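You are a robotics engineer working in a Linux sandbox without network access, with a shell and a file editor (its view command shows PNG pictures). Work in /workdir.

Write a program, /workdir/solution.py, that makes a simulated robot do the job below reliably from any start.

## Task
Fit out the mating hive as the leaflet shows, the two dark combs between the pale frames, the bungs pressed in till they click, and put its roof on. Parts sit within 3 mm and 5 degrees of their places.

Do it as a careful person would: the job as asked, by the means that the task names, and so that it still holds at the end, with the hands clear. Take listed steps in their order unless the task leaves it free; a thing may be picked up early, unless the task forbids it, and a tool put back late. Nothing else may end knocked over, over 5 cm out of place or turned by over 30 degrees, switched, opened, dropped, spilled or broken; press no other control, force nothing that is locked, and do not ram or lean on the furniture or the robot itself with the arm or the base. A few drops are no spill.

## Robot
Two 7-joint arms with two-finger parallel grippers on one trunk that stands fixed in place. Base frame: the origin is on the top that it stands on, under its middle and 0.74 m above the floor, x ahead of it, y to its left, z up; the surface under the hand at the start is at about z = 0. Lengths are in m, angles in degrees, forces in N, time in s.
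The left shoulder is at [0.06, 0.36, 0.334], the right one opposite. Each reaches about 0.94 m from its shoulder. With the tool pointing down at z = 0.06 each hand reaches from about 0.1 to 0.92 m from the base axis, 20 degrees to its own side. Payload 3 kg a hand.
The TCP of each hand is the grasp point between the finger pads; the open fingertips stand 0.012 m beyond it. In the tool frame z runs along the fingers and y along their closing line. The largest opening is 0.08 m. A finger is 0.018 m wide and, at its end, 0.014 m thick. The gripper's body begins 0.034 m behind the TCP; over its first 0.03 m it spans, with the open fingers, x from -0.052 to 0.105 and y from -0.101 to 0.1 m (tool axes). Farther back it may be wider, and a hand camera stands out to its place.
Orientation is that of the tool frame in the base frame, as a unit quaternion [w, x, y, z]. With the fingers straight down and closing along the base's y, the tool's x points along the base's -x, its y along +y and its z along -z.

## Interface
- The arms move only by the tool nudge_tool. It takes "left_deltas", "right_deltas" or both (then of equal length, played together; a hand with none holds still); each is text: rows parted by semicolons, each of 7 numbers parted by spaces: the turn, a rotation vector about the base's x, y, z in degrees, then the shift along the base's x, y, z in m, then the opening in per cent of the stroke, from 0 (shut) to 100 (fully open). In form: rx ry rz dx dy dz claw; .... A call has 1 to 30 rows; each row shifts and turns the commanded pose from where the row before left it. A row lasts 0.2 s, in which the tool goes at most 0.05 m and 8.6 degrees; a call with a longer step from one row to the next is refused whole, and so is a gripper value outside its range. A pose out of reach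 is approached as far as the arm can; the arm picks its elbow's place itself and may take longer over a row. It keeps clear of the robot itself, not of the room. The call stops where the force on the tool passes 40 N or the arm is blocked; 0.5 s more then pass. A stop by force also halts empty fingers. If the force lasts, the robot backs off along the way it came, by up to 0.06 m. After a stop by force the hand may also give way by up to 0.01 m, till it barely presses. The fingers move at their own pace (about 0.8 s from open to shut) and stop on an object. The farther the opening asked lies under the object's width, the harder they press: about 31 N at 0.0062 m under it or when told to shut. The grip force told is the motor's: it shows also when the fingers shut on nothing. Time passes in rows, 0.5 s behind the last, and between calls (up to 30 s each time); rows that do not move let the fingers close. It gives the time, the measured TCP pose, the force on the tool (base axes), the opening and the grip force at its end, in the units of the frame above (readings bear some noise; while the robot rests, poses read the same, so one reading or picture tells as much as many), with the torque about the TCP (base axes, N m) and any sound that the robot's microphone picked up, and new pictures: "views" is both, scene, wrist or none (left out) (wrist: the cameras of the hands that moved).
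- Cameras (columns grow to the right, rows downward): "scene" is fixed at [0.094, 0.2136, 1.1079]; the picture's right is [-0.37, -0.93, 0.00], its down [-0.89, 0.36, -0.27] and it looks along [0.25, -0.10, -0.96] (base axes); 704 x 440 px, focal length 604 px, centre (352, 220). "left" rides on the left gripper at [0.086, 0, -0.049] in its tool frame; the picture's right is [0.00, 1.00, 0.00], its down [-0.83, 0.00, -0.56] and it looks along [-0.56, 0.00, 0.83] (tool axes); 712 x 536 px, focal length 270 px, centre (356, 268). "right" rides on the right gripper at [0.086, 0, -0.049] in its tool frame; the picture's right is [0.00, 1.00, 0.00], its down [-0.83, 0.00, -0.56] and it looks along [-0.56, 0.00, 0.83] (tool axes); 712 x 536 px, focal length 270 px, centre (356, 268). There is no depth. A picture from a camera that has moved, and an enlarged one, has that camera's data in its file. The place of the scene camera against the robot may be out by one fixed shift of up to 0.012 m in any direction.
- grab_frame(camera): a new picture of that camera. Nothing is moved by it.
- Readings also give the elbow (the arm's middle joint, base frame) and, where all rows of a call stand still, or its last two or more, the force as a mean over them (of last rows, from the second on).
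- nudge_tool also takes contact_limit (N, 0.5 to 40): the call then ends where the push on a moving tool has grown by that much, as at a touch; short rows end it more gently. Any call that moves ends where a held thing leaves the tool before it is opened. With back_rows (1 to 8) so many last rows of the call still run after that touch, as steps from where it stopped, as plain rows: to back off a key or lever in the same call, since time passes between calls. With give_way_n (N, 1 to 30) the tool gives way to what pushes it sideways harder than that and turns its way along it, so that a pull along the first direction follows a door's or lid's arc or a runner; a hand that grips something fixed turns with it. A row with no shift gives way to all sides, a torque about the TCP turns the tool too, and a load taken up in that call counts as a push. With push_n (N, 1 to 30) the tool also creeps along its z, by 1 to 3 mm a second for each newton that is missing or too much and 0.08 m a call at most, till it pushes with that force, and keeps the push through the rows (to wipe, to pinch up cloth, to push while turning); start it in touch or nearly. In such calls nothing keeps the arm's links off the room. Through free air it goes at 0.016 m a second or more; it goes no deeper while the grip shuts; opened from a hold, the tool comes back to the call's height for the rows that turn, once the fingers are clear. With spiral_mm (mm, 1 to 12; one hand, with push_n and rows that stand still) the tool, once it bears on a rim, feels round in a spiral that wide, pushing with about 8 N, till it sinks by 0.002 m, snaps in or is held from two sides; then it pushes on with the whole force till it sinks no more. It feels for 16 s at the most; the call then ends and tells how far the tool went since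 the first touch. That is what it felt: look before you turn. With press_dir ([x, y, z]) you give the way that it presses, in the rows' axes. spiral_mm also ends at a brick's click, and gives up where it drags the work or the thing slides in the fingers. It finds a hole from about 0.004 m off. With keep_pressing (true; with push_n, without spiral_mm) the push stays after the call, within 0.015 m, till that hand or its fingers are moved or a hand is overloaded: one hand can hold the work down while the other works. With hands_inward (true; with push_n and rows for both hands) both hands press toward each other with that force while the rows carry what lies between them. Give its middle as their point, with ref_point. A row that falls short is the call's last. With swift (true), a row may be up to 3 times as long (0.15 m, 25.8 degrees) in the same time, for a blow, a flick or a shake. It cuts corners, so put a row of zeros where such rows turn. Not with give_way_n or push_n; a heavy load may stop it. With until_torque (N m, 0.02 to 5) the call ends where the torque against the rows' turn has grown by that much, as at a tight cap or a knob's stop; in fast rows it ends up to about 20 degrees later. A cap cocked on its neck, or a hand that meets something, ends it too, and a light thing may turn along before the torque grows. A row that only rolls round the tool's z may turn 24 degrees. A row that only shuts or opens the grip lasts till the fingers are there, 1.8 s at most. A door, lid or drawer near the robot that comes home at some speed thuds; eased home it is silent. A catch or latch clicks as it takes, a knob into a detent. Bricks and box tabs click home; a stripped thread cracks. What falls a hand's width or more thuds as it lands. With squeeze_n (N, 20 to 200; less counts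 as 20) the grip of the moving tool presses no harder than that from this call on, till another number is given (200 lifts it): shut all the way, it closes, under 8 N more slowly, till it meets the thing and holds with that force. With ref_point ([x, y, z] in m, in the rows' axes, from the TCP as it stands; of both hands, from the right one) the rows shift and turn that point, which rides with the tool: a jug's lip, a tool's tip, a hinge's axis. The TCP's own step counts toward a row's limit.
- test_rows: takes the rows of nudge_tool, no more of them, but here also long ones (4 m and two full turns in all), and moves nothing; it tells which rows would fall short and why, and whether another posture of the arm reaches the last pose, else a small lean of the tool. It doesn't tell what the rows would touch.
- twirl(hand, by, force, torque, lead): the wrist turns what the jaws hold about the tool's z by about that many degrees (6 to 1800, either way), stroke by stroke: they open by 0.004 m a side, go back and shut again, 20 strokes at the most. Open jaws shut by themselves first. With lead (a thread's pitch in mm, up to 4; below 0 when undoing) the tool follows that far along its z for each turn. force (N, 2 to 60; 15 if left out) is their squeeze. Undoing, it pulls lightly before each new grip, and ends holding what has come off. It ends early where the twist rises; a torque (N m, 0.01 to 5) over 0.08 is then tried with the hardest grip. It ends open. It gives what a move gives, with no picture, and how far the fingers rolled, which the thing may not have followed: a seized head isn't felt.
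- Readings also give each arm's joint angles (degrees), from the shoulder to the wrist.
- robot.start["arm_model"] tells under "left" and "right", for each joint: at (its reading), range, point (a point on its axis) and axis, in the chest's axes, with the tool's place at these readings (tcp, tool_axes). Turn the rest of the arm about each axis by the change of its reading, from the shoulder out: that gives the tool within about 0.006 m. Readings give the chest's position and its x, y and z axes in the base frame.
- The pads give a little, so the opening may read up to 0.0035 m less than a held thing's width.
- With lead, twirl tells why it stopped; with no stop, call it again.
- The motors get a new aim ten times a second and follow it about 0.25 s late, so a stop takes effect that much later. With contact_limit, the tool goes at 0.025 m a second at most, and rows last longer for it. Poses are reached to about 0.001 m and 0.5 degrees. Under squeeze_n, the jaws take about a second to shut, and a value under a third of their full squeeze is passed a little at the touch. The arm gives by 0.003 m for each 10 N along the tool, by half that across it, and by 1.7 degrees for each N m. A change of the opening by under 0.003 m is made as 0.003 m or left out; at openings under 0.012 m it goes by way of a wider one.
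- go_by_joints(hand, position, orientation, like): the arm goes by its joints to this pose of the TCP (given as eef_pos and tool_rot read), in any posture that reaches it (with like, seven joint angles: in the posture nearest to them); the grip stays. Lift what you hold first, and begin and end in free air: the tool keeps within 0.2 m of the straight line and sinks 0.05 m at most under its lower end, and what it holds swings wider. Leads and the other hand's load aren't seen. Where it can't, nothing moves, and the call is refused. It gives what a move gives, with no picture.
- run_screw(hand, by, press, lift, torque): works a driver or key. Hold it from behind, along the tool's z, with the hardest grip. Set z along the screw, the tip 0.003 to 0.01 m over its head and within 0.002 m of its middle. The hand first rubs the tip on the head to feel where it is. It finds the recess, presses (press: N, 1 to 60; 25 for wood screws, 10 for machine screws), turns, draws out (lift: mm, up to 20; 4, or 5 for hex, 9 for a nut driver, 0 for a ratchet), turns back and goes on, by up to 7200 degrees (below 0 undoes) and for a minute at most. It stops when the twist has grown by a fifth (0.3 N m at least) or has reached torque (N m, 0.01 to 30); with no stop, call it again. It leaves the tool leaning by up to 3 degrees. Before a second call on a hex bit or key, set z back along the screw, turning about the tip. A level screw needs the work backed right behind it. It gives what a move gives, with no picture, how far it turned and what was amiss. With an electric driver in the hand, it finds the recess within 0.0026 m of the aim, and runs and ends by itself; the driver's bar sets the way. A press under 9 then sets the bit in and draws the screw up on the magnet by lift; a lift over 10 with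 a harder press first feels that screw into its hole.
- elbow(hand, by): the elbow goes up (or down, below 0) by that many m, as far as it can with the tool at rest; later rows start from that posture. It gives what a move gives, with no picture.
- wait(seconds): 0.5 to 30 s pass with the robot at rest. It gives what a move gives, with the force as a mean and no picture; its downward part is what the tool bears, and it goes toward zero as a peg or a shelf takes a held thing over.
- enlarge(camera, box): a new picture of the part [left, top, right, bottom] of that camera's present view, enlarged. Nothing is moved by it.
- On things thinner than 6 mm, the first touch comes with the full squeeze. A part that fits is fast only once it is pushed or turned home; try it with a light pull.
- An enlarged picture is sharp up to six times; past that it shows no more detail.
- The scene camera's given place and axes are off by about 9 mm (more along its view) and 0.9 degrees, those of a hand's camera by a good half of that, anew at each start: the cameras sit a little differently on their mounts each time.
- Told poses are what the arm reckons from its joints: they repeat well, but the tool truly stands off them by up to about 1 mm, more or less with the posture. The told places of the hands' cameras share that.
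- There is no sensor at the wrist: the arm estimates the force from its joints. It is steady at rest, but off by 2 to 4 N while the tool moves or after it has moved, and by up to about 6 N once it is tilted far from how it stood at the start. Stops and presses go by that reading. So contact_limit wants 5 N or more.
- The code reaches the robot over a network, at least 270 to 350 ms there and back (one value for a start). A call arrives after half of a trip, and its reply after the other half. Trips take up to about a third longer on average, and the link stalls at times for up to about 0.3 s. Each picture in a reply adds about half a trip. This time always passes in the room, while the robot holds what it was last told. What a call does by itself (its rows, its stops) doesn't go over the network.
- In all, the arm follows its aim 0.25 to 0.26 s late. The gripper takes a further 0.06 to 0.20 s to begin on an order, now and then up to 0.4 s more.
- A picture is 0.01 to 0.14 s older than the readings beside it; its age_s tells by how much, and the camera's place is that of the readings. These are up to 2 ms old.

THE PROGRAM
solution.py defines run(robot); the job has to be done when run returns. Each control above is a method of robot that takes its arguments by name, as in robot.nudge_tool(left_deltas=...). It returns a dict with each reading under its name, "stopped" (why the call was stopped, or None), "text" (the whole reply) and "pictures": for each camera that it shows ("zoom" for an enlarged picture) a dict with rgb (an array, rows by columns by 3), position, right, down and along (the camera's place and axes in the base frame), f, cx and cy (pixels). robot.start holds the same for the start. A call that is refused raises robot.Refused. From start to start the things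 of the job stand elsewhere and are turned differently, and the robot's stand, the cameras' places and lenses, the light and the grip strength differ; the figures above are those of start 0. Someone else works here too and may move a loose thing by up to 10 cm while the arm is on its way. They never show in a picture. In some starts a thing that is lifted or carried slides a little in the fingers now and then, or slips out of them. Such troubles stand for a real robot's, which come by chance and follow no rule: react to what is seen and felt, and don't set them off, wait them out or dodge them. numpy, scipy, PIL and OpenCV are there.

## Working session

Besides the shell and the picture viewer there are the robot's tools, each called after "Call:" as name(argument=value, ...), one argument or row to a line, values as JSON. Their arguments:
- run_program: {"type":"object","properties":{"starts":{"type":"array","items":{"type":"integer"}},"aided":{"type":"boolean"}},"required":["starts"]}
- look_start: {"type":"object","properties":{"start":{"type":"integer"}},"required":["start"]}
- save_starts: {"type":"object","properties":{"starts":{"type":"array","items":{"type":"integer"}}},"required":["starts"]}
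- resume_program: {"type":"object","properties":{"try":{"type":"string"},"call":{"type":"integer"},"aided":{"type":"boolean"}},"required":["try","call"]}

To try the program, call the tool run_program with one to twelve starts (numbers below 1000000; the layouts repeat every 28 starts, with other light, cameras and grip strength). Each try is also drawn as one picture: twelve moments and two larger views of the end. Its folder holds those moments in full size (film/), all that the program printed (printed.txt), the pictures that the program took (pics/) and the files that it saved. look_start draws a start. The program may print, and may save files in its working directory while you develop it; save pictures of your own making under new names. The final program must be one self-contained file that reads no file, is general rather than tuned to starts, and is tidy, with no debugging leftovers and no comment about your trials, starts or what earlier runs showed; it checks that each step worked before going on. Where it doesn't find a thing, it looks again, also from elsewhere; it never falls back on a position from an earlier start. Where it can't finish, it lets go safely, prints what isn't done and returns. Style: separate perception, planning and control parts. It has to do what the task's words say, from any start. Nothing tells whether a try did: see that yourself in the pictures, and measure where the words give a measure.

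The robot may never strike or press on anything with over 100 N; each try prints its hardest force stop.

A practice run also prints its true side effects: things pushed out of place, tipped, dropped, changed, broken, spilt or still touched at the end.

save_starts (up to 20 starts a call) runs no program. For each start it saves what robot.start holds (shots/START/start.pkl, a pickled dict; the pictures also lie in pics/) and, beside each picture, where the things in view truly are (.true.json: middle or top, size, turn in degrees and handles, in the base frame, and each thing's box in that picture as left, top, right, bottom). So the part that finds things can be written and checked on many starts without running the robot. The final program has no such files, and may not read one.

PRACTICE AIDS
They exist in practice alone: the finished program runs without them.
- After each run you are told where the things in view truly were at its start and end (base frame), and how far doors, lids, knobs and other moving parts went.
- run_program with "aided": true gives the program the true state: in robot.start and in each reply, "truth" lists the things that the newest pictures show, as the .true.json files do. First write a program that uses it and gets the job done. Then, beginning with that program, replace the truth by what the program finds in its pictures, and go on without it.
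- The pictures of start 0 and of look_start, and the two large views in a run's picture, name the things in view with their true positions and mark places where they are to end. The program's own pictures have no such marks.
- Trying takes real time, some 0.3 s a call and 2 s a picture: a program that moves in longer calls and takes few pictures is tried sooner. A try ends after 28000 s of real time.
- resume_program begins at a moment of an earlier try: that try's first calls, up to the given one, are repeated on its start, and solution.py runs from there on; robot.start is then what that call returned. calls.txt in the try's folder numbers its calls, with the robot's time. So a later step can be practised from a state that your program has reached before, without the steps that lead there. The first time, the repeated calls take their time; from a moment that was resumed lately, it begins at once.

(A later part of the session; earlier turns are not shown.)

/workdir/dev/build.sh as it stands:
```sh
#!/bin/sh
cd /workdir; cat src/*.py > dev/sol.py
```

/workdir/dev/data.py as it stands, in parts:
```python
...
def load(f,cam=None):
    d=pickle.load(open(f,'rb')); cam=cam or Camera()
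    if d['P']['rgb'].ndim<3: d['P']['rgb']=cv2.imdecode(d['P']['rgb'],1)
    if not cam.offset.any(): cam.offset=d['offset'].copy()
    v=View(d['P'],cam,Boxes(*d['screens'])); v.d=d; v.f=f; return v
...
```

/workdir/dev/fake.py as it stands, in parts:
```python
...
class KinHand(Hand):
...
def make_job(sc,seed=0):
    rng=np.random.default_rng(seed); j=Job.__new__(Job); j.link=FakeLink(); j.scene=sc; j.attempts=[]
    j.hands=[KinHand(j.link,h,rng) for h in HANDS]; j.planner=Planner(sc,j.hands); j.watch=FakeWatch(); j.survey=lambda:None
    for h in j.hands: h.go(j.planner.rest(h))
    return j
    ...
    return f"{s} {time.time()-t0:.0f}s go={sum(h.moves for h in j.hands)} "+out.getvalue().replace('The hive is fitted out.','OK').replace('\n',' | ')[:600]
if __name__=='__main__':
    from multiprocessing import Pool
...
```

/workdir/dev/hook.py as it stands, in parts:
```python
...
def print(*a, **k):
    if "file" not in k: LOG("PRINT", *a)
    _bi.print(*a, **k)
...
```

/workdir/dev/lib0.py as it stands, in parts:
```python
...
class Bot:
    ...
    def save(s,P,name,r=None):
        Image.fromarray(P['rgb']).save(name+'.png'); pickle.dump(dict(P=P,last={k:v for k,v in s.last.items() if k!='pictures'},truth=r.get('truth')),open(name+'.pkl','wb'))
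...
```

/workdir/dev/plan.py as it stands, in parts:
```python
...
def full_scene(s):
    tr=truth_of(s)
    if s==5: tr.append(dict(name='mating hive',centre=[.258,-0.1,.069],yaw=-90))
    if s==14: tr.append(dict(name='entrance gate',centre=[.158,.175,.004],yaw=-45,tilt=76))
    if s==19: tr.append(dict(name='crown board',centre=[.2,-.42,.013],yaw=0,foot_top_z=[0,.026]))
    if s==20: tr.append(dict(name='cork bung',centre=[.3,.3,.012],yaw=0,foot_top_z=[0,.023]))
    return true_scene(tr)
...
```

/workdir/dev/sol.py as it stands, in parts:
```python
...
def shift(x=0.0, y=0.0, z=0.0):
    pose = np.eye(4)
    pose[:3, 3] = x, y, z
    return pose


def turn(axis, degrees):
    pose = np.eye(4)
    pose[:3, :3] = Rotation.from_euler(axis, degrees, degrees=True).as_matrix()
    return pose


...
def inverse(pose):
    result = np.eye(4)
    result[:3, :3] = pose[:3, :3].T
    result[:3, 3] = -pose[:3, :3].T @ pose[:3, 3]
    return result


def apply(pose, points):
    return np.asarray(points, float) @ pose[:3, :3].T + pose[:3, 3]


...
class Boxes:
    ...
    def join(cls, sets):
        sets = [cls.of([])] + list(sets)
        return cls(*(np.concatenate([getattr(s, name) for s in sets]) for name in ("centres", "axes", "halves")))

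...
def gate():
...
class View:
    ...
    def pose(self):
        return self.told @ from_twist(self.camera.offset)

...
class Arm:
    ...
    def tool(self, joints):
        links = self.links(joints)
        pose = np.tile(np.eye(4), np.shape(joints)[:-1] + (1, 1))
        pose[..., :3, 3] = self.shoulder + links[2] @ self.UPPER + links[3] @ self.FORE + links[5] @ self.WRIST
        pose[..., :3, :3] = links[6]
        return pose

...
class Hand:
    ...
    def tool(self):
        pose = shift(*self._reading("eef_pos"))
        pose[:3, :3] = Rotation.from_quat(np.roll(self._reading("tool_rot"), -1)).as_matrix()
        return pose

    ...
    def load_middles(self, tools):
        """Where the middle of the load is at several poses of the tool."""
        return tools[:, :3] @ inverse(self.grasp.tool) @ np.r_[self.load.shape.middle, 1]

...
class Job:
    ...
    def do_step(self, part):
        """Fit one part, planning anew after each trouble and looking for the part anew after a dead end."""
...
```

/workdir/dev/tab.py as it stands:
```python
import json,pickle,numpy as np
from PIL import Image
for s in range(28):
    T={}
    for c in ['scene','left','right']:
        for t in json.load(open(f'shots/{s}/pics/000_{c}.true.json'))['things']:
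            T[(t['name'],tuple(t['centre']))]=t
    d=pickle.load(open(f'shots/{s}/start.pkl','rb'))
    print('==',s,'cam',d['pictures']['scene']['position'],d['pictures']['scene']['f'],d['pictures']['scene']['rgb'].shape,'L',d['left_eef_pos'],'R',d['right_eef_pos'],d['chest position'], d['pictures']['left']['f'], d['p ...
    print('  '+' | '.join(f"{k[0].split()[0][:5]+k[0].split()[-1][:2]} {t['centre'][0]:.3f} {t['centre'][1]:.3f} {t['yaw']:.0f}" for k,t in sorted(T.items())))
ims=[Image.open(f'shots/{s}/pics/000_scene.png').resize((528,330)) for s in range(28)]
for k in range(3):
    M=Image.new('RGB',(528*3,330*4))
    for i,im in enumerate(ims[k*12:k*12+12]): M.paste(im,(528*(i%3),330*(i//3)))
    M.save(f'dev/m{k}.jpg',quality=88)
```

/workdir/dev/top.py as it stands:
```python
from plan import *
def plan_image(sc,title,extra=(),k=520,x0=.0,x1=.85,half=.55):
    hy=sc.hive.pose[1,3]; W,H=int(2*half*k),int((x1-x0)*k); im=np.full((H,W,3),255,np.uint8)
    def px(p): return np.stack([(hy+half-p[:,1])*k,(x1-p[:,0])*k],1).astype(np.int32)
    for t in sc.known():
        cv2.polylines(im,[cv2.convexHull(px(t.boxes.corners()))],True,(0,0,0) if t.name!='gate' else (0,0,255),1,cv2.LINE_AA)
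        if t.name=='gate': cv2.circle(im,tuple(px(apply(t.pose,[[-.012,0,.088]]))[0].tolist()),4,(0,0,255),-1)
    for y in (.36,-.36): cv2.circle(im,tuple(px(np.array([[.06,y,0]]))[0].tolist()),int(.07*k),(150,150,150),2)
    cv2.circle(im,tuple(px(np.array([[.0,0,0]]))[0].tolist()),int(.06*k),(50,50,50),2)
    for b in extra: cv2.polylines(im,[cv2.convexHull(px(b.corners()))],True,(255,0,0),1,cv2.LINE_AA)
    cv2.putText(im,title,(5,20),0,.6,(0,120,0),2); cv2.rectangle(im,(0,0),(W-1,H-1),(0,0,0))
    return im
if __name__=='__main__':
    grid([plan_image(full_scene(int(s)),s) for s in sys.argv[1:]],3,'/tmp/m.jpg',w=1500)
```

```bash
cd /workdir; grep -n -i "slip" -B14 -A3 runs/038_start235/log.txt | cut -c1-190 | grep -v "^.*    fit " | head -40; sed -n 1,218p src/a_geometry.py | grep -n "^def \|^class \|    def "
```

```text
87-#57 t=144.9 nudge r n=2  p=[568.8 -49.5 378.1] F=[-1.4 -1.  -0.8] M=[ 0.19 -0.03  0.08] w=40.0  
88-#58 t=144.9 grab_frame right
90-#59 t=148.0 nudge r n=8 {'contact_limit': 6.0} p=[569.2 -30.8 357.8] F=[-2.  -2.7 -1.7] M=[ 0.24 -0.2   0.  ] w=40.0  
91-#60 t=149.5 nudge r n=1  p=[569.2 -30.9 357.8] F=[-1.7 -2.1 -1.5] M=[ 0.12 -0.22 -0.07] w=17.4  
92-#61 t=150.7 nudge l n=1  p=[569.3   2.3 321.1] F=[-1.3 -2.6 -0.9] M=[ 0.15 -0.26  0.15] w=80.0  
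93-#62 t=153.1 nudge l n=4  p=[569.9  20.3 344.7] F=[-2.1 -1.6 -0.9] M=[ 0.14 -0.21  0.17] w=80.0  
94-#63 t=154.4 nudge l n=2  p=[569.7  51.  384. ] F=[-1.6 -2.2 -0.2] M=[ 0.05 -0.21  0.  ] w=80.0  
95-STEP insert
96-#64 t=157.6 go_by l n=1  p=[380.  553.5 414.2] F=[ 2.1 -0.9  0.8] M=[0.18 0.31 0.  ] w=80.0  
97-#65 t=161.2 go_by r n=1  p=[ 380.2 -360.5  413.6] F=[ 0.3 -0.6 -2.6] M=[0.01 0.09 0.06] w=17.3  
98-#66 t=163.2 go_by r n=1  p=[ 379.6 -286.2  378.4] F=[-1.6  0.3 -1. ] M=[-0.11 -0.11 -0.05] w=0.0 stopped (right hand): the held thing left the tool ['heard: thud', 'LIKE [ 96. -37. -23. 1
99-#67 t=164.6 nudge r n=1  p=[ 379.6 -286.6  378.6] F=[-1.4  0.5 -0.9] M=[-0.12 -0.09 -0.05] w=40.0  ['heard: thud, thud, thud, thud']
100:PRINT gate: the gate slipped out of the right hand
101-STEP look_round
102-#68 t=166.3 go_by r n=1  p=[ 368.7 -285.9  383.5] F=[-0.5  1.2 -1.3] M=[-0.01  0.02  0.08] w=40.0  
103-#69 t=166.3 grab_frame right
23:class Trouble(Exception):
27:class OutOfReach(Trouble):
31:class Slip(Trouble):
35:class DeadEnd(Trouble):
43:def shift(x=0.0, y=0.0, z=0.0):
49:def turn(axis, degrees):
55:def about(axis, angles):
64:def from_twist(twist):
71:def from_axes(y, z):
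78:def inverse(pose):
85:def apply(pose, points):
89:def unit(vectors):
93:def rotation_between(start, end):
98:def gap(start, end):
103:def close(one, two, distance, degrees):
107:def blend(start, end, share):
113:def line(start, end, step=0.02, angle=10.0):
120:def raised(pose, height):
124:def shift_between(start, end):
128:def heading(vector):
132:def wrap(degrees):
136:class Boxes:
139:    def __init__(self, centres, axes, halves):
143:    def of(cls, spans):
149:    def join(cls, sets):
153:    def at(self, pose):
156:    def along(self, poses):
163:    def corners(self):
168:    def local(self, points):
171:    def distance(self, points):
177:    def hide(self, eye, points):
186:    def cast(self, eye, rays):
199:    def grown(self, margin):
202:    def clearance(self, other, enough=0.03):
```

```bash
cd /workdir; sed -i 's/half=.55/half=.72/; s/k=520/k=400/' dev/top.py; dev/py top.py 0 3 4 7 11 13 19 22 25 2>&1 | tail -3; cat dev/py; cat dev/room.py | head -30
```

```text
#!/bin/sh
cd /workdir/dev; rm -f /tmp/m.jpg; OMP_NUM_THREADS=1 PYTHONPATH=.:$PYTHONPATH python3 "$@"
import pickle,json,numpy as np,cv2
from lib0 import *
tiles=[]
for s in [0,1,2,3,9,11,22,25]:
    d=pickle.load(open(f'../shots/{s}/start.pkl','rb'))
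    xs=np.arange(1.1,-0.3,-0.004); ys=np.arange(1.2,-1.2,-0.004)
    X=np.stack(list(np.meshgrid(xs,ys,indexing='ij'))+[np.zeros((len(xs),len(ys)))],-1)
    out=np.zeros(X.shape,np.uint8)
    for c in ('left','right','scene'):
        P=d['pictures'][c]; uv=proj(P,X).astype(np.float32); z=(X-P['position'])@P['along']
        im=cv2.remap(P['rgb'],uv[...,0],uv[...,1],1); im[z<0]=0
        g=(im[...,1].astype(int)>im[...,0]+6)&(im[...,1].astype(int)>im[...,2]+3)
        take=g|(out.sum(2)==0)
        out[take]=im[take]
    for y in np.arange(-1,1.1,.2): out[:,int((1.2-y)/.004)]=255*(abs(y)<.01)+60
    for x in np.arange(-0.2,1.1,.2): out[int((1.1-x)/.004)]=255*(abs(x)<.01)+60
    cv2.putText(out,str(s),(5,20),0,.7,(255,255,0),2); tiles.append(out)
Image.fromarray(np.vstack([np.hstack(tiles[i:i+2]) for i in range(0,8,2)])).save('a.jpg',quality=85)
```

View /tmp/m.jpg

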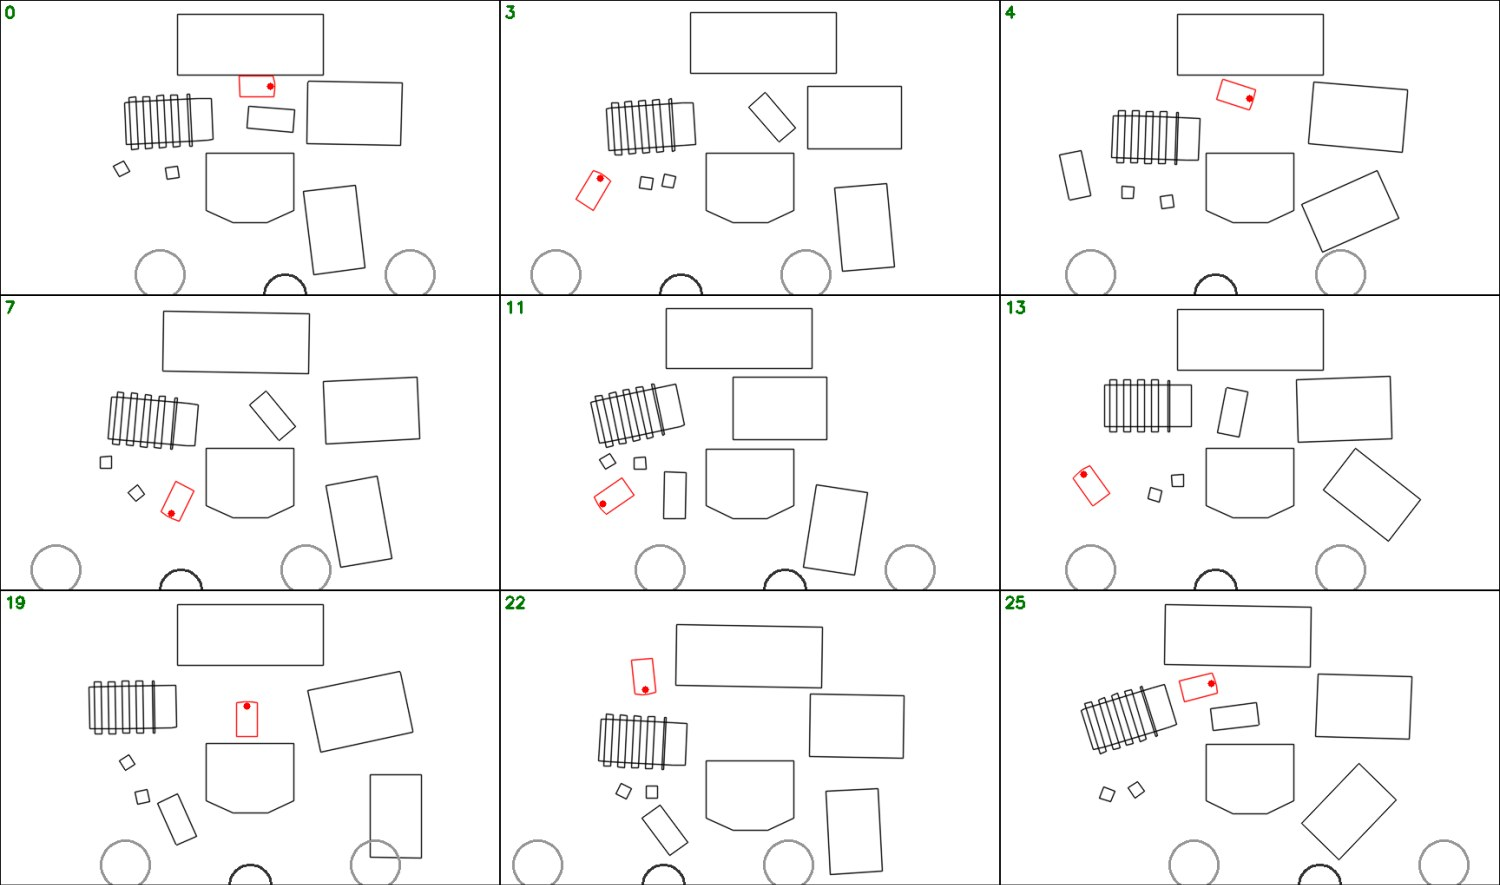

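```bash
cd /workdir; dev/py room.py; python3 -c "
from PIL import Image
im=Image.open('dev/a.jpg'); print(im.size); im.save('/tmp/m.jpg')"; dev/py tab.py 2>/dev/null | head -32 | cut -c1-150
```

```text
(1200, 1400)
```

View /tmp/m.jpg

```text
The path /tmp/m.jpg does not exist. Please provide a valid path.
```

View /workdir/dev/a.jpg

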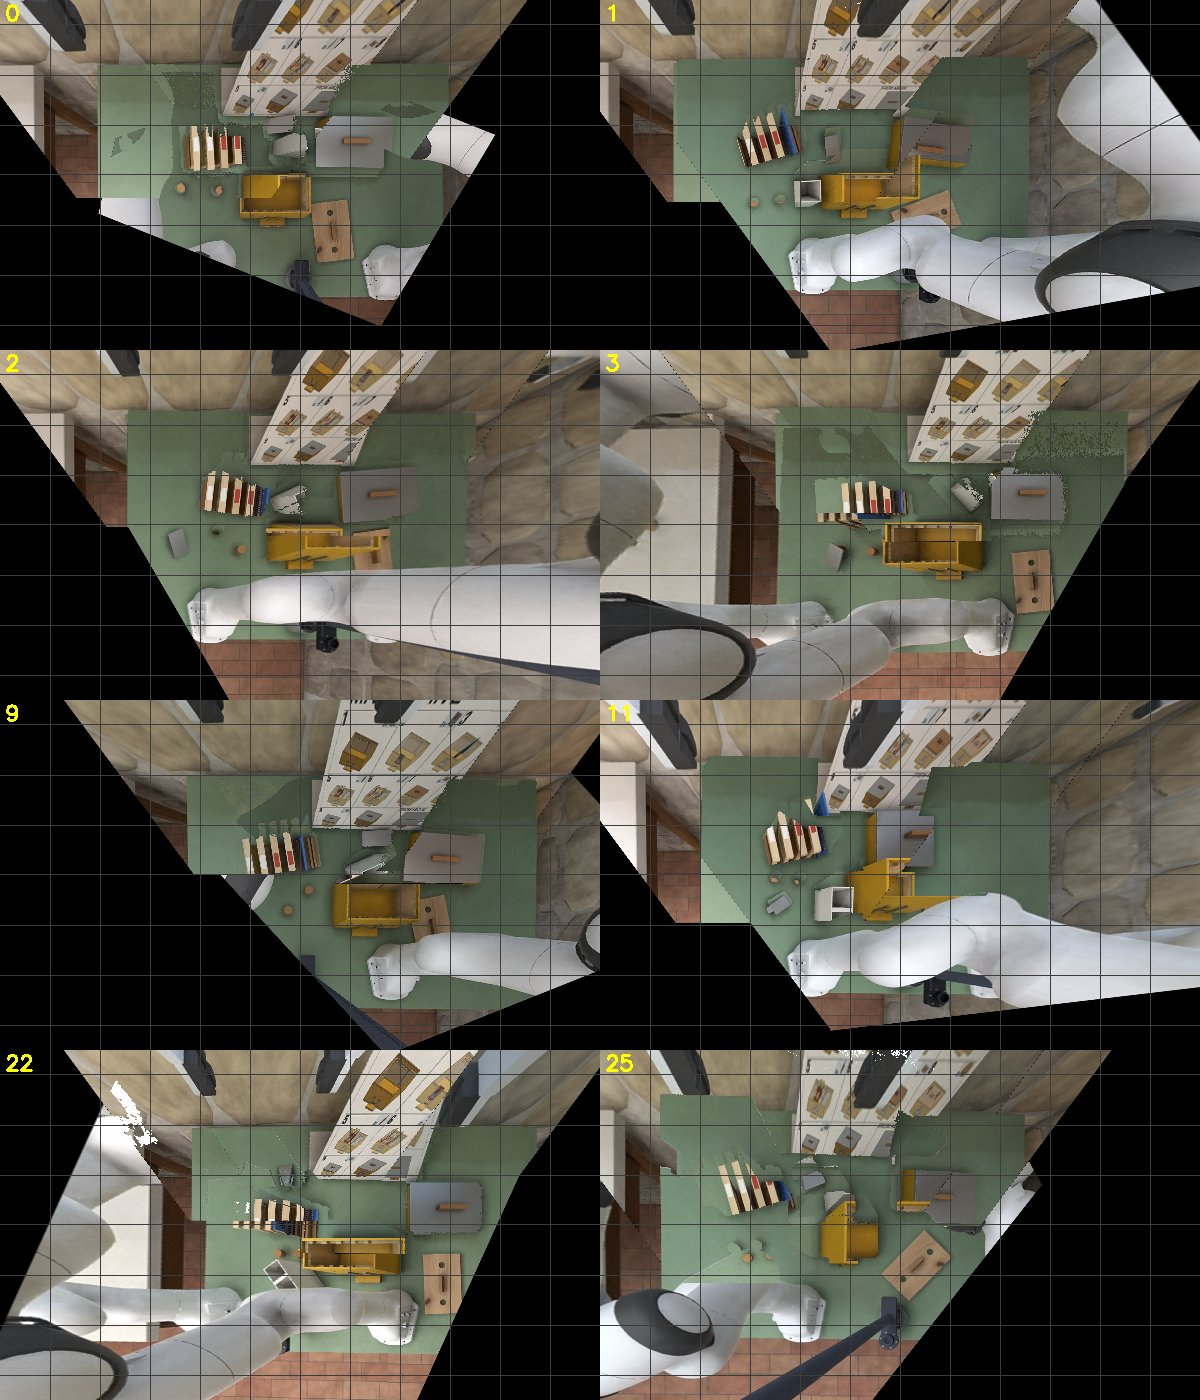

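```bash
cd /workdir; cat dev/inject.py | head -50; for d in runs/031_*; do echo "$d"; awk '/^==== excluder/,/^==== feeder/' $d/log.txt | grep -E "^(PRINT|LIES|PLAN|INJECT|DROP)" | cut -c1-130 | head -7; done
```

```text
# ---- practice only: lets chosen parts fall once while they are carried, and goes on past parts that fail
_DROP = {}
def _arm_drops(robot, names):
    rng = np.random.default_rng(int(robot.start["pictures"]["left"]["rgb"].sum()) % 99991 if "left" in robot.start.get("pictures", {}) else 1)
    for n in names: _DROP[n] = rng.uniform(0.04, 0.16) if rng.random() < 0.5 else rng.uniform(0.16, 0.45)
    if "gate" in _DROP and rng.random() < 0.4: _DROP["gate"] += 0.4
    LOG("DROPS", {k: round(v, 2) for k, v in _DROP.items()})
_play, _go = Hand.play, Hand.go
def _drop(hand):
    thing = hand.load; del _DROP[thing.name]
    LOG("INJECT drop", thing.name)
    hand.load = None
    hand.opening = min(hand.grasp.hold.width * MM + 5 * MM, 0.08); _play(hand, [hand.aim] * 4)
    hand.opening = 0.0; _play(hand, [hand.aim])
    hand.load = thing
    if hand.holds_on: LOG("INJECT still held")
    hand.check_load()
def _play2(self, poses, **k):
    name = self.load.name if self.load else None
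    if name in _DROP and not k:
        d = np.cumsum(np.linalg.norm(np.diff([p[:3, 3] for p in [self.aim] + poses], axis=0), axis=1))
        if d[-1] > _DROP[name]:
            i = int(np.searchsorted(d, _DROP[name])) + 1
            _play(self, poses[:i]); _drop(self)
            return _play(self, poses[i:])
        _DROP[name] -= d[-1]
    return _play(self, poses, **k)
def _go2(self, posture, tool=None):
    name = self.load.name if self.load else None
    if name in _DROP:
        d = gap(self.tool, self.arm.tool(posture))[0]
        if d > _DROP[name]:
            _go(self, self.joints + (posture - self.joints) * max(_DROP[name] / d, 0.1)); _drop(self)
        else: _DROP[name] -= d
    return _go(self, posture, tool)
Hand.play, Hand.go = _play2, _go2
_step = Job.do_step
def _lenient(self, part):
    try: _step(self, part)
    except Trouble as e:
        print("FAILED", e, "at", None if part.pose is None else _show(part.pose))
        self.stand_clear()
        if part.shape is CROWN: self.scene.parts[:] = [p for p in self.scene.parts if p.shape is not BUNG]
        if part.pose is None: self.scene.things.remove(part)
Job.do_step = _lenient
def run(robot):
    job = Job(robot)
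    _arm_drops(robot, [p.name for p in job.scene.parts])
    job.run()
runs/031_start1008
PLAN fit excluder left cost 1.1 tilt 0  (0, 0, 102) w6  1.9s
INJECT drop excluder
PRINT excluder: the excluder slipped out of the left hand
PLAN fit excluder left cost 1.2 tilt -0  (0, 0, 102) w6  1.5s
PRINT excluder: the excluder slipped out of the left hand
LIES excluder #107 mid [ 373. -253.   29.] up [-0.2   0.96 -0.19]
PRINT excluder: there is no way to take the excluder to its seat
runs/031_start1011
PLAN fit excluder left cost 2.0 tilt 0  (0, 0, 102) w6  3.5s
INJECT drop excluder
PRINT excluder: the excluder slipped out of the left hand
LIES excluder #106 mid [ 544. -137.    4.] up [-0.    1.    0.01]
PRINT excluder: there is no way to take the excluder to its seat
LIES excluder #114 mid [ 544. -137.    4.] up [ 0.    1.   -0.01]
PRINT excluder: there is no way to take the excluder to its seat
runs/031_start1014
PLAN fit excluder left cost 2.0 tilt 0  (0, 0, 102) w6  3.1s
INJECT drop excluder
PRINT excluder: the excluder slipped out of the left hand
LIES excluder #149 mid [ 704. -612.   56.] up [ 0.   -0.01 -1.  ]
PLAN fit excluder right cost 2.2 tilt 0  (-65, 0, 10) w6 MEET 7.0s
PRINT excluder: the leaflet is not where it was
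LIES excluder #162 mid [ 702. -612.   57.] up [ 0.   -0.01 -1.  ]
runs/031_start1017
PLAN fit excluder left cost 2.6 tilt -0  (0, 0, 102) w6  4.9s
INJECT drop excluder
PRINT excluder: the excluder slipped out of the left hand
LIES excluder #183 mid [ 290. -144.  155.] up [-0.72  0.   -0.69]
PLAN fit excluder right cost 3.0 tilt 0  (-65, 0, 56) w6 MEET 8.6s
runs/031_start1020
PLAN fit excluder left cost 1.8 tilt 0  (0, 0, 102) w6  2.4s
INJECT drop excluder
PRINT excluder: the excluder slipped out of the left hand
PLAN fit excluder left cost 1.7 tilt 0  (0, 0, 102) w6  2.3s
runs/031_start1023
PLAN fit excluder left cost 2.6 tilt 0  (0, 0, 102) w6  3.1s
INJECT drop excluder
PRINT excluder: the excluder slipped out of the left hand
LIES excluder #326 mid [ 340. -114.   56.] up [-0. -0. -1.]
PLAN fit excluder right cost 2.9 tilt 0  (-65, 0, 10) w6 MEET 4.2s
PRINT excluder: go_by_joints was refused: it found no way there; nothing moved
PLAN fit excluder right cost 1.2 tilt 0 FROM HAND (-65, 0, 10) w6 MEET 7.1s
runs/031_start1026
PLAN fit excluder left cost 1.1 tilt -0  (0, 0, 102) w6  1.9s
INJECT drop excluder
PRINT excluder: the excluder slipped out of the left hand
LIES excluder #147 mid [505. 247.  22.] up [ 0.   -0.94  0.33]
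PRINT excluder: there is no way to take the excluder to its seat
LIES excluder #155 mid [505. 247.  22.] up [-0.   -0.95 -0.33]
PRINT excluder: there is no way to take the excluder to its seat
runs/031_start1029
PLAN fit excluder left cost 1.1 tilt 0  (0, 0, 102) w6  2.0s
INJECT drop excluder
PRINT excluder: the excluder slipped out of the left hand
LIES excluder #111 mid [538.  84.   3.] up [ 0. -1. -0.]
PRINT excluder: there is no way to take the excluder to its seat
LIES excluder #119 mid [538.  84.   4.] up [-0.01  1.   -0.  ]
PRINT excluder: there is no way to take the excluder to its seat
runs/031_start1032
PLAN fit excluder left cost 1.1 tilt 0  (0, 0, 102) w6  2.9s
INJECT drop excluder
PRINT excluder: the excluder slipped out of the left hand
LIES excluder #256 mid [ 381. -400.   11.] up [-0.  1.  0.]
PRINT excluder: there is no way to take the excluder to its seat
LIES excluder #264 mid [ 380. -400.   11.] up [0. 1. 0.]
PRINT excluder: there is no way to take the excluder to its seat
```

```bash
cd /workdir; cat > dev/routes.py <<'EOF'
# routes.py SEED [layouts]: length and height of the loaded travels of the first parts
from fake import *
def one(a):
    s,seed=a; rng=np.random.default_rng(seed); sc=full_scene(s); sc.centre=sc.centre*[1,1,0]
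    if s==16: sc.gate.pose=shift(.469,-.018,.012)@turn('z',-13+90)@turn('y',90)@shift(.01,0,-.05)
    if sc.leaflet.pose is None: sc.leaflet.pose=shift(*sc.centre)@shift(.313,0,0)@turn("y",33)
    for t in sc.things: t.pose=shift(*rng.normal(0,.0007,2))@t.pose@turn('z',rng.normal(0,.2))
    j=make_job(sc,seed); out=io.StringIO(); t0=time.time(); j.sits_right=lambda *a:True
    tr={}
    for h in j.hands:
        def go(posture,tool=None,h=h):
            if h.load: tr.setdefault(h.load.name,[]).append(h.load_middles(h.arm.tool(np.linspace(h.q,posture,12))))
            KinHand.go(h,posture,tool)
        h.go=go
    with contextlib.redirect_stdout(out):
        for p in sc.parts[:int(os.environ.get('N',5))]:
            try: j.do_step(p)
            except Trouble as e: print(e)
    res={}
    for n,ws in tr.items():
        P=np.vstack(ws); loc=apply(inverse(sc.hive.pose),P)
        L=sum(np.linalg.norm(np.diff(w,axis=0),axis=1).sum() for w in ws)
        over=sum((np.linalg.norm(np.diff(w,axis=0),axis=1)*(np.abs(apply(inverse(sc.hive.pose),w)[1:,:2])<[.082,.127]).all(1)).sum() for w in ws)
        res[n]=(L,P[:,2].max(),np.abs(loc[:,1]).max(),over,len(ws))
    return s,res,out.getvalue().replace('\n',' | ')[:200],time.time()-t0
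if __name__=='__main__':
    from multiprocessing import Pool
    R=[]
    for s,res,txt,t in Pool(2).imap(one,[(s,int(sys.argv[1])) for s in list(map(int,sys.argv[2:])) or range(28)]):
        print(f"{s:2d}",' | '.join(f"{n[:4]} L{v[0]:.2f} z{v[1]:.2f} y{v[2]:.2f} o{v[3]:.2f} n{v[4]}" for n,v in list(res.items())[:3]),txt,f"{t:.0f}s",flush=True); R.append(res)
    for n in R[0]: print(n,np.mean([r[n] for r in R if n in r],axis=0).round(3))
EOF
sh dev/build.sh; time dev/py routes.py 1
```

```text
 0 feed L0.94 z0.24 y0.56 o0.00 n2 | gate L1.14 z0.37 y0.47 o0.00 n4 | excl L0.51 z0.32 y0.17 o0.00 n2  45s
 1 gate L0.66 z0.32 y0.27 o0.00 n2 | excl L0.63 z0.34 y0.26 o0.00 n2 | feed L1.26 z0.22 y0.48 o0.00 n4  50s
 2 gate L2.27 z0.37 y0.50 o0.00 n7 | excl L0.56 z0.32 y0.22 o0.00 n2 | feed L0.39 z0.23 y0.20 o0.00 n2  11s
 3 gate L2.27 z0.42 y0.45 o0.00 n5 | excl L0.94 z0.58 y0.22 o0.00 n2 | feed L0.24 z0.22 y0.19 o0.00 n1  25s
 4 gate L1.38 z0.35 y0.44 o0.00 n5 | excl L0.55 z0.32 y0.21 o0.00 n2 | feed L1.07 z0.26 y0.56 o0.00 n3  35s
 5 gate L1.49 z0.41 y0.52 o0.00 n5 | excl L0.61 z0.32 y0.26 o0.00 n2 | feed L1.74 z0.23 y0.40 o0.00 n5  24s
 6 gate L1.44 z0.33 y0.43 o0.00 n5 | excl L0.74 z0.47 y0.19 o0.00 n2 | feed L1.00 z0.43 y0.32 o0.00 n3  26s
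 7 gate L0.40 z0.32 y0.28 o0.00 n2 | excl L1.03 z0.64 y0.22 o0.00 n2 | feed L0.45 z0.32 y0.19 o0.00 n2  11s
 8 gate L1.19 z0.37 y0.46 o0.00 n4 | excl L0.62 z0.32 y0.27 o0.00 n2 | feed L0.95 z0.32 y0.21 o0.00 n4  32s
 9 feed L1.11 z0.26 y0.60 o0.00 n2 | gate L0.92 z0.42 y0.29 o0.00 n4 | excl L0.23 z0.22 y0.25 o0.00 n1  41s
10 gate L1.01 z0.33 y0.33 o0.00 n4 | excl L0.24 z0.22 y0.26 o0.00 n1 | feed L0.45 z0.29 y0.29 o0.00 n2  26s
11 gate L1.91 z0.37 y0.58 o0.00 n5 | excl L0.61 z0.32 y0.26 o0.00 n2 | feed L0.86 z0.33 y0.29 o0.00 n3  24s
12 gate L1.15 z0.32 y0.50 o0.00 n4 | excl L0.17 z0.22 y0.25 o0.00 n1 | feed L0.11 z0.22 y0.21 o0.00 n1  15s
13 gate L2.29 z0.43 y0.46 o0.00 n6 | excl L0.59 z0.32 y0.23 o0.00 n2 | feed L0.39 z0.22 y0.20 o0.00 n2  15s
14 gate L1.92 z0.41 y0.48 o0.00 n5 | excl L0.58 z0.32 y0.23 o0.00 n2 | feed L1.44 z0.24 y0.56 o0.00 n4  49s
15 gate L1.21 z0.32 y0.52 o0.00 n4 | excl L0.21 z0.22 y0.27 o0.00 n1 | feed L0.10 z0.22 y0.25 o0.00 n1  19s
16 feed L0.63 z0.23 y0.20 o0.00 n3 | gate L0.70 z0.44 y0.20 o0.00 n3 | excl L0.62 z0.32 y0.28 o0.00 n2  39s
17 gate L1.41 z0.37 y0.46 o0.00 n5 | excl L0.57 z0.32 y0.24 o0.00 n2 | feed L0.45 z0.29 y0.29 o0.00 n2  20s
18 gate L2.07 z0.37 y0.48 o0.00 n6 | excl L0.57 z0.32 y0.22 o0.00 n2 | feed L0.40 z0.23 y0.20 o0.00 n3  31s
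19 gate L0.61 z0.34 y0.21 o0.00 n3 | excl L0.62 z0.32 y0.28 o0.00 n2 | feed L0.57 z0.28 y0.21 o0.00 n2  38s
20 gate L0.55 z0.32 y0.10 o0.20 n3 | excl L0.61 z0.32 y0.26 o0.00 n2 | feed L0.77 z0.23 y0.25 o0.00 n3  21s
21 gate L0.68 z0.44 y0.20 o0.00 n3 | excl L0.56 z0.32 y0.22 o0.00 n2 | feed L0.80 z0.33 y0.22 o0.00 n3  24s
22 gate L0.95 z0.32 y0.50 o0.00 n4 | excl L0.16 z0.22 y0.25 o0.00 n1 | feed L0.11 z0.22 y0.24 o0.00 n2  36s
23 gate L1.42 z0.63 y0.22 o0.00 n5 | excl L0.86 z0.50 y0.24 o0.00 n2 | feed L0.10 z0.23 y0.23 o0.00 n1  24s
24 gate L2.24 z0.49 y0.49 o0.10 n6 | excl L0.59 z0.32 y0.24 o0.00 n2 | feed L0.36 z0.23 y0.20 o0.00 n2  23s
25 gate L0.80 z0.32 y0.27 o0.00 n3 | excl L0.65 z0.33 y0.29 o0.00 n2 | feed L0.50 z0.30 y0.29 o0.00 n2  23s
26 gate L1.20 z0.34 y0.42 o0.00 n5 | excl L0.83 z0.51 y0.17 o0.00 n2 | feed L0.01 z0.22 y0.20 o0.00 n1  52s
27 gate L1.18 z0.38 y0.61 o0.00 n4 | excl L0.19 z0.22 y0.25 o0.00 n1 | feed L0.51 z0.30 y0.29 o0.00 n2  26s
feeder [0.633 0.263 0.298 0.    2.393]
gate [1.303 0.379 0.398 0.011 4.321]
excluder [0.559 0.341 0.24  0.    1.786]
first comb [0.286 0.287 0.279 0.    1.214]
second comb [0.236 0.27  0.319 0.    1.   ]
real	6m54.447s
user	13m13.303s
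sys	0m0.747s
```

```bash
cd /workdir; sed -n 1,110p src/e_arm.py; sed -n 136,218p src/a_geometry.py; cat dev/ed.py; grep -n "pits\|may_sink\|load_middles" src/*.py
```

```text
# =====================================================================================
# Planning
# =====================================================================================

class Arm:
    """The kinematics of one arm. Joint angles are given as the robot reads them."""

    UPPER = np.array([0.0825, 0, 0.316])
    FORE = np.array([-0.0825, 0, 0.384])
    WRIST = np.array([-0.088, 0, 0.207])
    RADII = np.array([0.1, 0.083, 0.062, 0.062, 0.062, 0.062, 0.06, 0.06, 0.062, 0.062, 0.058, 0.058, 0.055,
                      0.06, 0.06, 0.052])
    TRUNK = slice(0, 8)
    LIMB = slice(6, None)
    STRAIN_LIMIT = 7.0
    ROLLS = np.radians(np.arange(-207.0, 118.0, 2.0))

    def __init__(self, model, chest):
        self.shoulder = np.array(model["point"][0]) + chest
        self.limits = np.array(model["range"])
        mirror = np.sign(model["axis"][0][2])
        self.signs = np.array([mirror, 1, mirror, 1, mirror, 1, mirror])

    def links(self, joints):
        """The orientations of the seven links, for one posture or many."""
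        angles = np.radians(np.asarray(joints) * self.signs)
        return list(itertools.accumulate((about(axis, angles[..., i]) for i, axis in enumerate("zyzyzyz")), np.matmul))

    def tool(self, joints):
        links = self.links(joints)
        pose = np.tile(np.eye(4), np.shape(joints)[:-1] + (1, 1))
        pose[..., :3, 3] = self.shoulder + links[2] @ self.UPPER + links[3] @ self.FORE + links[5] @ self.WRIST
        pose[..., :3, :3] = links[6]
        return pose

    def spheres(self, joints):
        """Centres of the spheres (of RADII) that cover the arm from its foot to its wrist."""
        links = self.links(joints)
        elbow = self.shoulder + links[2] @ self.UPPER
        wrist, shoulder = elbow + links[3] @ self.FORE, self.shoulder + 0 * elbow
        side = self.signs[0] * links[4][..., 1]
        return np.stack([shoulder - [0, 0, 0.3], shoulder - [0, 0, 0.2], shoulder - [0, 0, 0.11],
                         shoulder + 0.07 * links[1][..., 1], shoulder - 0.07 * links[1][..., 1],
                         shoulder + 0.1 * links[1][..., 2], shoulder + 0.19 * links[1][..., 2],
                         shoulder + 0.27 * links[1][..., 2], elbow + 0.055 * links[3][..., 1],
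                         elbow - 0.055 * links[3][..., 1], wrist - 0.28 * links[3][..., 2],
                         wrist - 0.19 * links[3][..., 2], wrist - 0.1 * links[3][..., 2] + 0.06 * side, wrist,
                         wrist + 0.075 * side, wrist + links[5] @ [-0.088, 0, -0.03]], axis=-2)

    def follow(self, joints, poses):
        """The postures that track poses with the least joint motion, as the arm does, from several first postures."""
        path = []
        for pose in poses:
            for _ in range(2):
                links = self.links(joints)
                upper, fore, wrist = links[2] @ self.UPPER, links[3] @ self.FORE, links[5] @ self.WRIST
                levers = np.stack([upper + fore + wrist] * 3 + [fore + wrist, wrist, wrist, 0 * wrist], axis=1)
                axes = np.stack([link[..., 1 if i % 2 else 2] for i, link in enumerate(links)], axis=1)
                jacobian = np.concatenate([np.cross(axes, levers), axes], axis=2) * self.signs[:, None]
                twist = Rotation.from_matrix(pose[:3, :3] @ links[6].transpose(0, 2, 1)).as_rotvec()
                error = np.hstack([pose[:3, 3] - self.shoulder - levers[:, 0], twist])[..., None]
                damped = jacobian.transpose(0, 2, 1) @ jacobian + 1e-5 * np.eye(6)
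                joints = joints + np.degrees(jacobian @ np.linalg.solve(damped, error))[..., 0]
            path.append(joints)
        return np.stack(path, axis=1)

    def postures(self, tool):
        """All postures within the joints' ranges that put the tool at a pose."""
        roll = np.tile(self.ROLLS * self.signs[6], 2)
        hand = tool[:3, :3] @ about("z", -roll)
        back = (self.shoulder - tool[:3, 3]) @ hand + self.WRIST
        upper, fore = np.linalg.norm(self.UPPER), np.linalg.norm(self.FORE)
        straight = np.arctan2(self.UPPER[0], self.UPPER[2]) - np.arctan2(self.FORE[0], self.FORE[2])
        with np.errstate(invalid="ignore", divide="ignore"):
            bend = straight + np.arccos(((back ** 2).sum(1) - upper ** 2 - fore ** 2) / (2 * upper * fore))
            seen = -(about("y", -bend) @ self.UPPER + self.FORE)
            twist = np.arcsin(-back[:, 1] / seen[:, 0])
        twist[len(self.ROLLS):] = np.pi - twist[len(self.ROLLS):]
        nod = np.arctan2(seen[:, 0] * np.cos(twist), seen[:, 2]) - np.arctan2(back[:, 0], back[:, 2])
        top = hand @ about("y", -nod) @ about("z", -twist) @ about("y", -bend)
        lean = np.arccos(np.clip(top[:, 2, 2], -1, 1))
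        solutions = [np.stack([np.arctan2(s * top[:, 1, 2], s * top[:, 0, 2]), s * lean,
                               np.arctan2(s * top[:, 2, 1], -s * top[:, 2, 0]), bend, twist, nod, roll], axis=1)
                     for s in (1, -1)]
        joints = np.degrees(np.vstack(solutions)) * self.signs
        middle = self.limits.mean(1)
        joints = middle + wrap(joints - middle)
        return joints[((joints > self.limits[:, 0]) & (joints < self.limits[:, 1])).all(1)]

    def strain(self, joints):
        """How awkward postures are: near a joint's end, the elbow swung or low, the wrist flipped."""
        room = np.minimum(joints - self.limits[:, 0], self.limits[:, 1] - joints)
        room[..., 3] = np.minimum(2.5 * room[..., 3], 1.5 * (joints[..., 3] - 35))
        links = self.links(joints)
        elbow_height = (links[2] @ self.UPPER)[..., 2]
        return (12 * np.exp(-np.maximum(room, -50) / 8).sum(-1) + 2 * links[3][..., 2, 1] ** 2
                + (joints[..., 2] / 100) ** 2 + (joints[..., 4] / 100) ** 2
                + 30 * np.maximum(0.15 - elbow_height, 0) + np.maximum(20 - joints[..., 5], 0) / 10)

    def easy_postures(self, tool, count=8):
        """The easiest postures for a pose that differ well from each other."""
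        joints = self.postures(tool)
        strain = self.strain(joints)
        chosen = []
        for index in np.argsort(strain)[:(strain < self.STRAIN_LIMIT).sum()]:
            if len(chosen) < count and all(np.abs(joints[index] - other).max() > 15 for other in chosen):
                chosen.append(joints[index])
        return np.array(chosen).reshape(-1, 7)


class Boxes:
    """A set of oriented boxes."""

    def __init__(self, centres, axes, halves):
        self.centres, self.axes, self.halves = centres, axes, halves

    @classmethod
    def of(cls, spans):
        """From rows of x0, x1, y0, y1, z0, z1 in mm."""
        spans = np.sort(np.array(spans, float).reshape(-1, 3, 2), axis=2) * MM
        return cls(spans.mean(2), np.tile(np.eye(3), (len(spans), 1, 1)), np.ptp(spans, axis=2) / 2)

    @classmethod
    def join(cls, sets):
        sets = [cls.of([])] + list(sets)
        return cls(*(np.concatenate([getattr(s, name) for s in sets]) for name in ("centres", "axes", "halves")))

    def at(self, pose):
        return Boxes(apply(pose, self.centres), pose[:3, :3] @ self.axes, self.halves)

    def along(self, poses):
        """A copy at each of several poses."""
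        poses = np.asarray(poses)
        centres = self.centres @ poses[:, :3, :3].transpose(0, 2, 1) + poses[:, None, :3, 3]
        axes = poses[:, None, :3, :3] @ self.axes
        return Boxes(centres.reshape(-1, 3), axes.reshape(-1, 3, 3), np.tile(self.halves, (len(poses), 1)))

    def corners(self):
        signs = np.array(list(itertools.product((-1, 1), repeat=3)))
        offsets = np.einsum("bij,bsj->bsi", self.axes, self.halves[:, None] * signs)
        return (self.centres[:, None] + offsets).reshape(-1, 3)

    def local(self, points):
        return ((points - self.centres[:, None]) @ self.axes).transpose(1, 0, 2)

    def distance(self, points):
        """Signed distance from each point to the nearest box."""
        excess = np.abs(self.local(points)) - self.halves
        distances = np.linalg.norm(np.maximum(excess, 0), axis=2) + np.minimum(excess.max(2), 0)
        return distances.min(1, initial=np.inf)

    def hide(self, eye, points):
        """Which points lie behind a box as seen from the eye."""
        origin = self.local(eye[None])
        ray = self.local(points) - origin
        ray[np.abs(ray) < 1e-9] = 1e-9
        one, two = (-self.halves - origin) / ray, (self.halves - origin) / ray
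        enter, leave = np.minimum(one, two).max(2), np.maximum(one, two).min(2)
        return ((enter < leave) & (enter > 0) & (enter < 1)).any(1)

    def cast(self, eye, rays):
        """How far unit rays go from the eye before they meet a box, and that box's index or -1."""
        ranges, indices = np.full(len(rays), np.inf), np.full(len(rays), -1)
        for index, (centre, axes, half) in enumerate(zip(self.centres, self.axes, self.halves)):
            toward = centre - eye
            spare = toward @ toward - half @ half
            near = np.nonzero(rays @ toward > (np.sqrt(spare) if spare > 0 else -np.inf))[0]
            one, two = ((toward @ axes + sign * half) / (rays[near] @ axes + 1e-12) for sign in (-1, 1))
            enter, leave = np.minimum(one, two).max(1), np.maximum(one, two).min(1)
            first = (enter < leave) & (enter > 0) & (enter < ranges[near])
            ranges[near[first]], indices[near[first]] = enter[first], index
        return ranges, indices

    def grown(self, margin):
        return Boxes(self.centres, self.axes, self.halves + margin)

    def clearance(self, other, enough=0.03):
        """The gap to another set by separating axes; negative where they overlap."""
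        offsets = other.centres[None] - self.centres[:, None]
        reach = [np.einsum("bij,bj->bi", np.abs(s.axes), s.halves) for s in (self, other)]
        mine, theirs = np.nonzero((np.abs(offsets) - reach[0][:, None] - reach[1][None]).max(2) < enough)
        if not len(mine):
            return enough
        a, b = self.axes[mine].transpose(0, 2, 1), other.axes[theirs].transpose(0, 2, 1)
        crossed = np.cross(a[:, :, None], b[:, None]).reshape(-1, 9, 3)
        crossed = np.where(np.linalg.norm(crossed, axis=2, keepdims=True) < 1e-6, a[:, :1], crossed)
        axes = unit(np.concatenate([a, b, crossed], axis=1))
        apart = np.abs(axes @ offsets[mine, theirs][..., None])
        apart -= np.abs(axes @ self.axes[mine]) @ self.halves[mine][..., None]
        apart -= np.abs(axes @ other.axes[theirs]) @ other.halves[theirs][..., None]
        return min(enough, apart.max(axis=(1, 2)).min())


def _p(p): return f'/workdir/src/{p}.py'
def sub(p, a, b):
    s=open(_p(p)).read(); assert s.count(a)==1, (p,a,s.count(a))
    open(_p(p),'w').write(s.replace(a,b))
def between(p, a, b, new):
    s=open(_p(p)).read()
    assert s.count(a)==1,(a,s.count(a)); i=s.index(a); j=len(s) if b is None else s.index(b,i+1)
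    open(_p(p),'w').write(s[:i]+new+s[j:])
src/b_things.py:330:    def may_sink(self):
src/b_things.py:469:    def pits(self, load):
src/b_things.py:471:        things = [self.hive] * load.may_sink + [self.rack, self.feeder] * (load is self.gate)
src/f_planner.py:230:    def leg_gaps(self, hand, start, end, obstacles, pits):
src/f_planner.py:237:                or any(pit.distance(hand.load_middles(tools)).min() < 0 for pit in pits)):
src/f_planner.py:244:    def vias(self, hand, ends, pits):
src/f_planner.py:245:        """Postures to pass through: first some beside the ends and round the pits, then batches of random ones."""
src/f_planner.py:247:        corners = np.vstack([np.zeros((0, 3))] + [pit.grown(0.035).corners()[::2] for pit in pits])
src/f_planner.py:254:        for _ in range(1 if pits else 3):
src/f_planner.py:259:    def route_round(self, hand, goal, pits):
src/f_planner.py:260:        """Postures by which an arm gets to a goal while its load keeps off some pits, or None."""
src/f_planner.py:265:            return self.leg_gaps(hand, nodes[one], nodes[two], obstacles, pits)
src/f_planner.py:275:        for vias in self.vias(hand, np.array(nodes), pits):
src/f_planner.py:277:                      and self.leg_gaps(hand, via, via, obstacles, pits).min() > 0.015]
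src/f_planner.py:286:        pits = [pit for pit in (self.scene.pits(hand.load) if hand.load else [])
src/f_planner.py:287:                if pit.distance(hand.load_middles(ends)).min() > 0]
src/f_planner.py:288:        route = pits and self.route_round(hand, goal, pits) or self.route_round(hand, goal, [])
src/f_planner.py:305:        legs = [(3 * (abs(run) - 0.08), (0, run, 0)) for run in runs] * part.may_sink
src/f_planner.py:312:        return ([(penalty + 2.5 * part.may_sink, way) for penalty, way in above]
src/f_planner.py:433:        pits, places = Boxes.join(self.scene.pits(part)), []
src/f_planner.py:435:            room = max(pits.distance(np.array([[x, y, 0.32]]))[0], 0)
src/g_control.py:67:    def load_middles(self, tools):
src/g_control.py:164:            thing.lost_at = self.load_middles(self.tool[None])[0]
```

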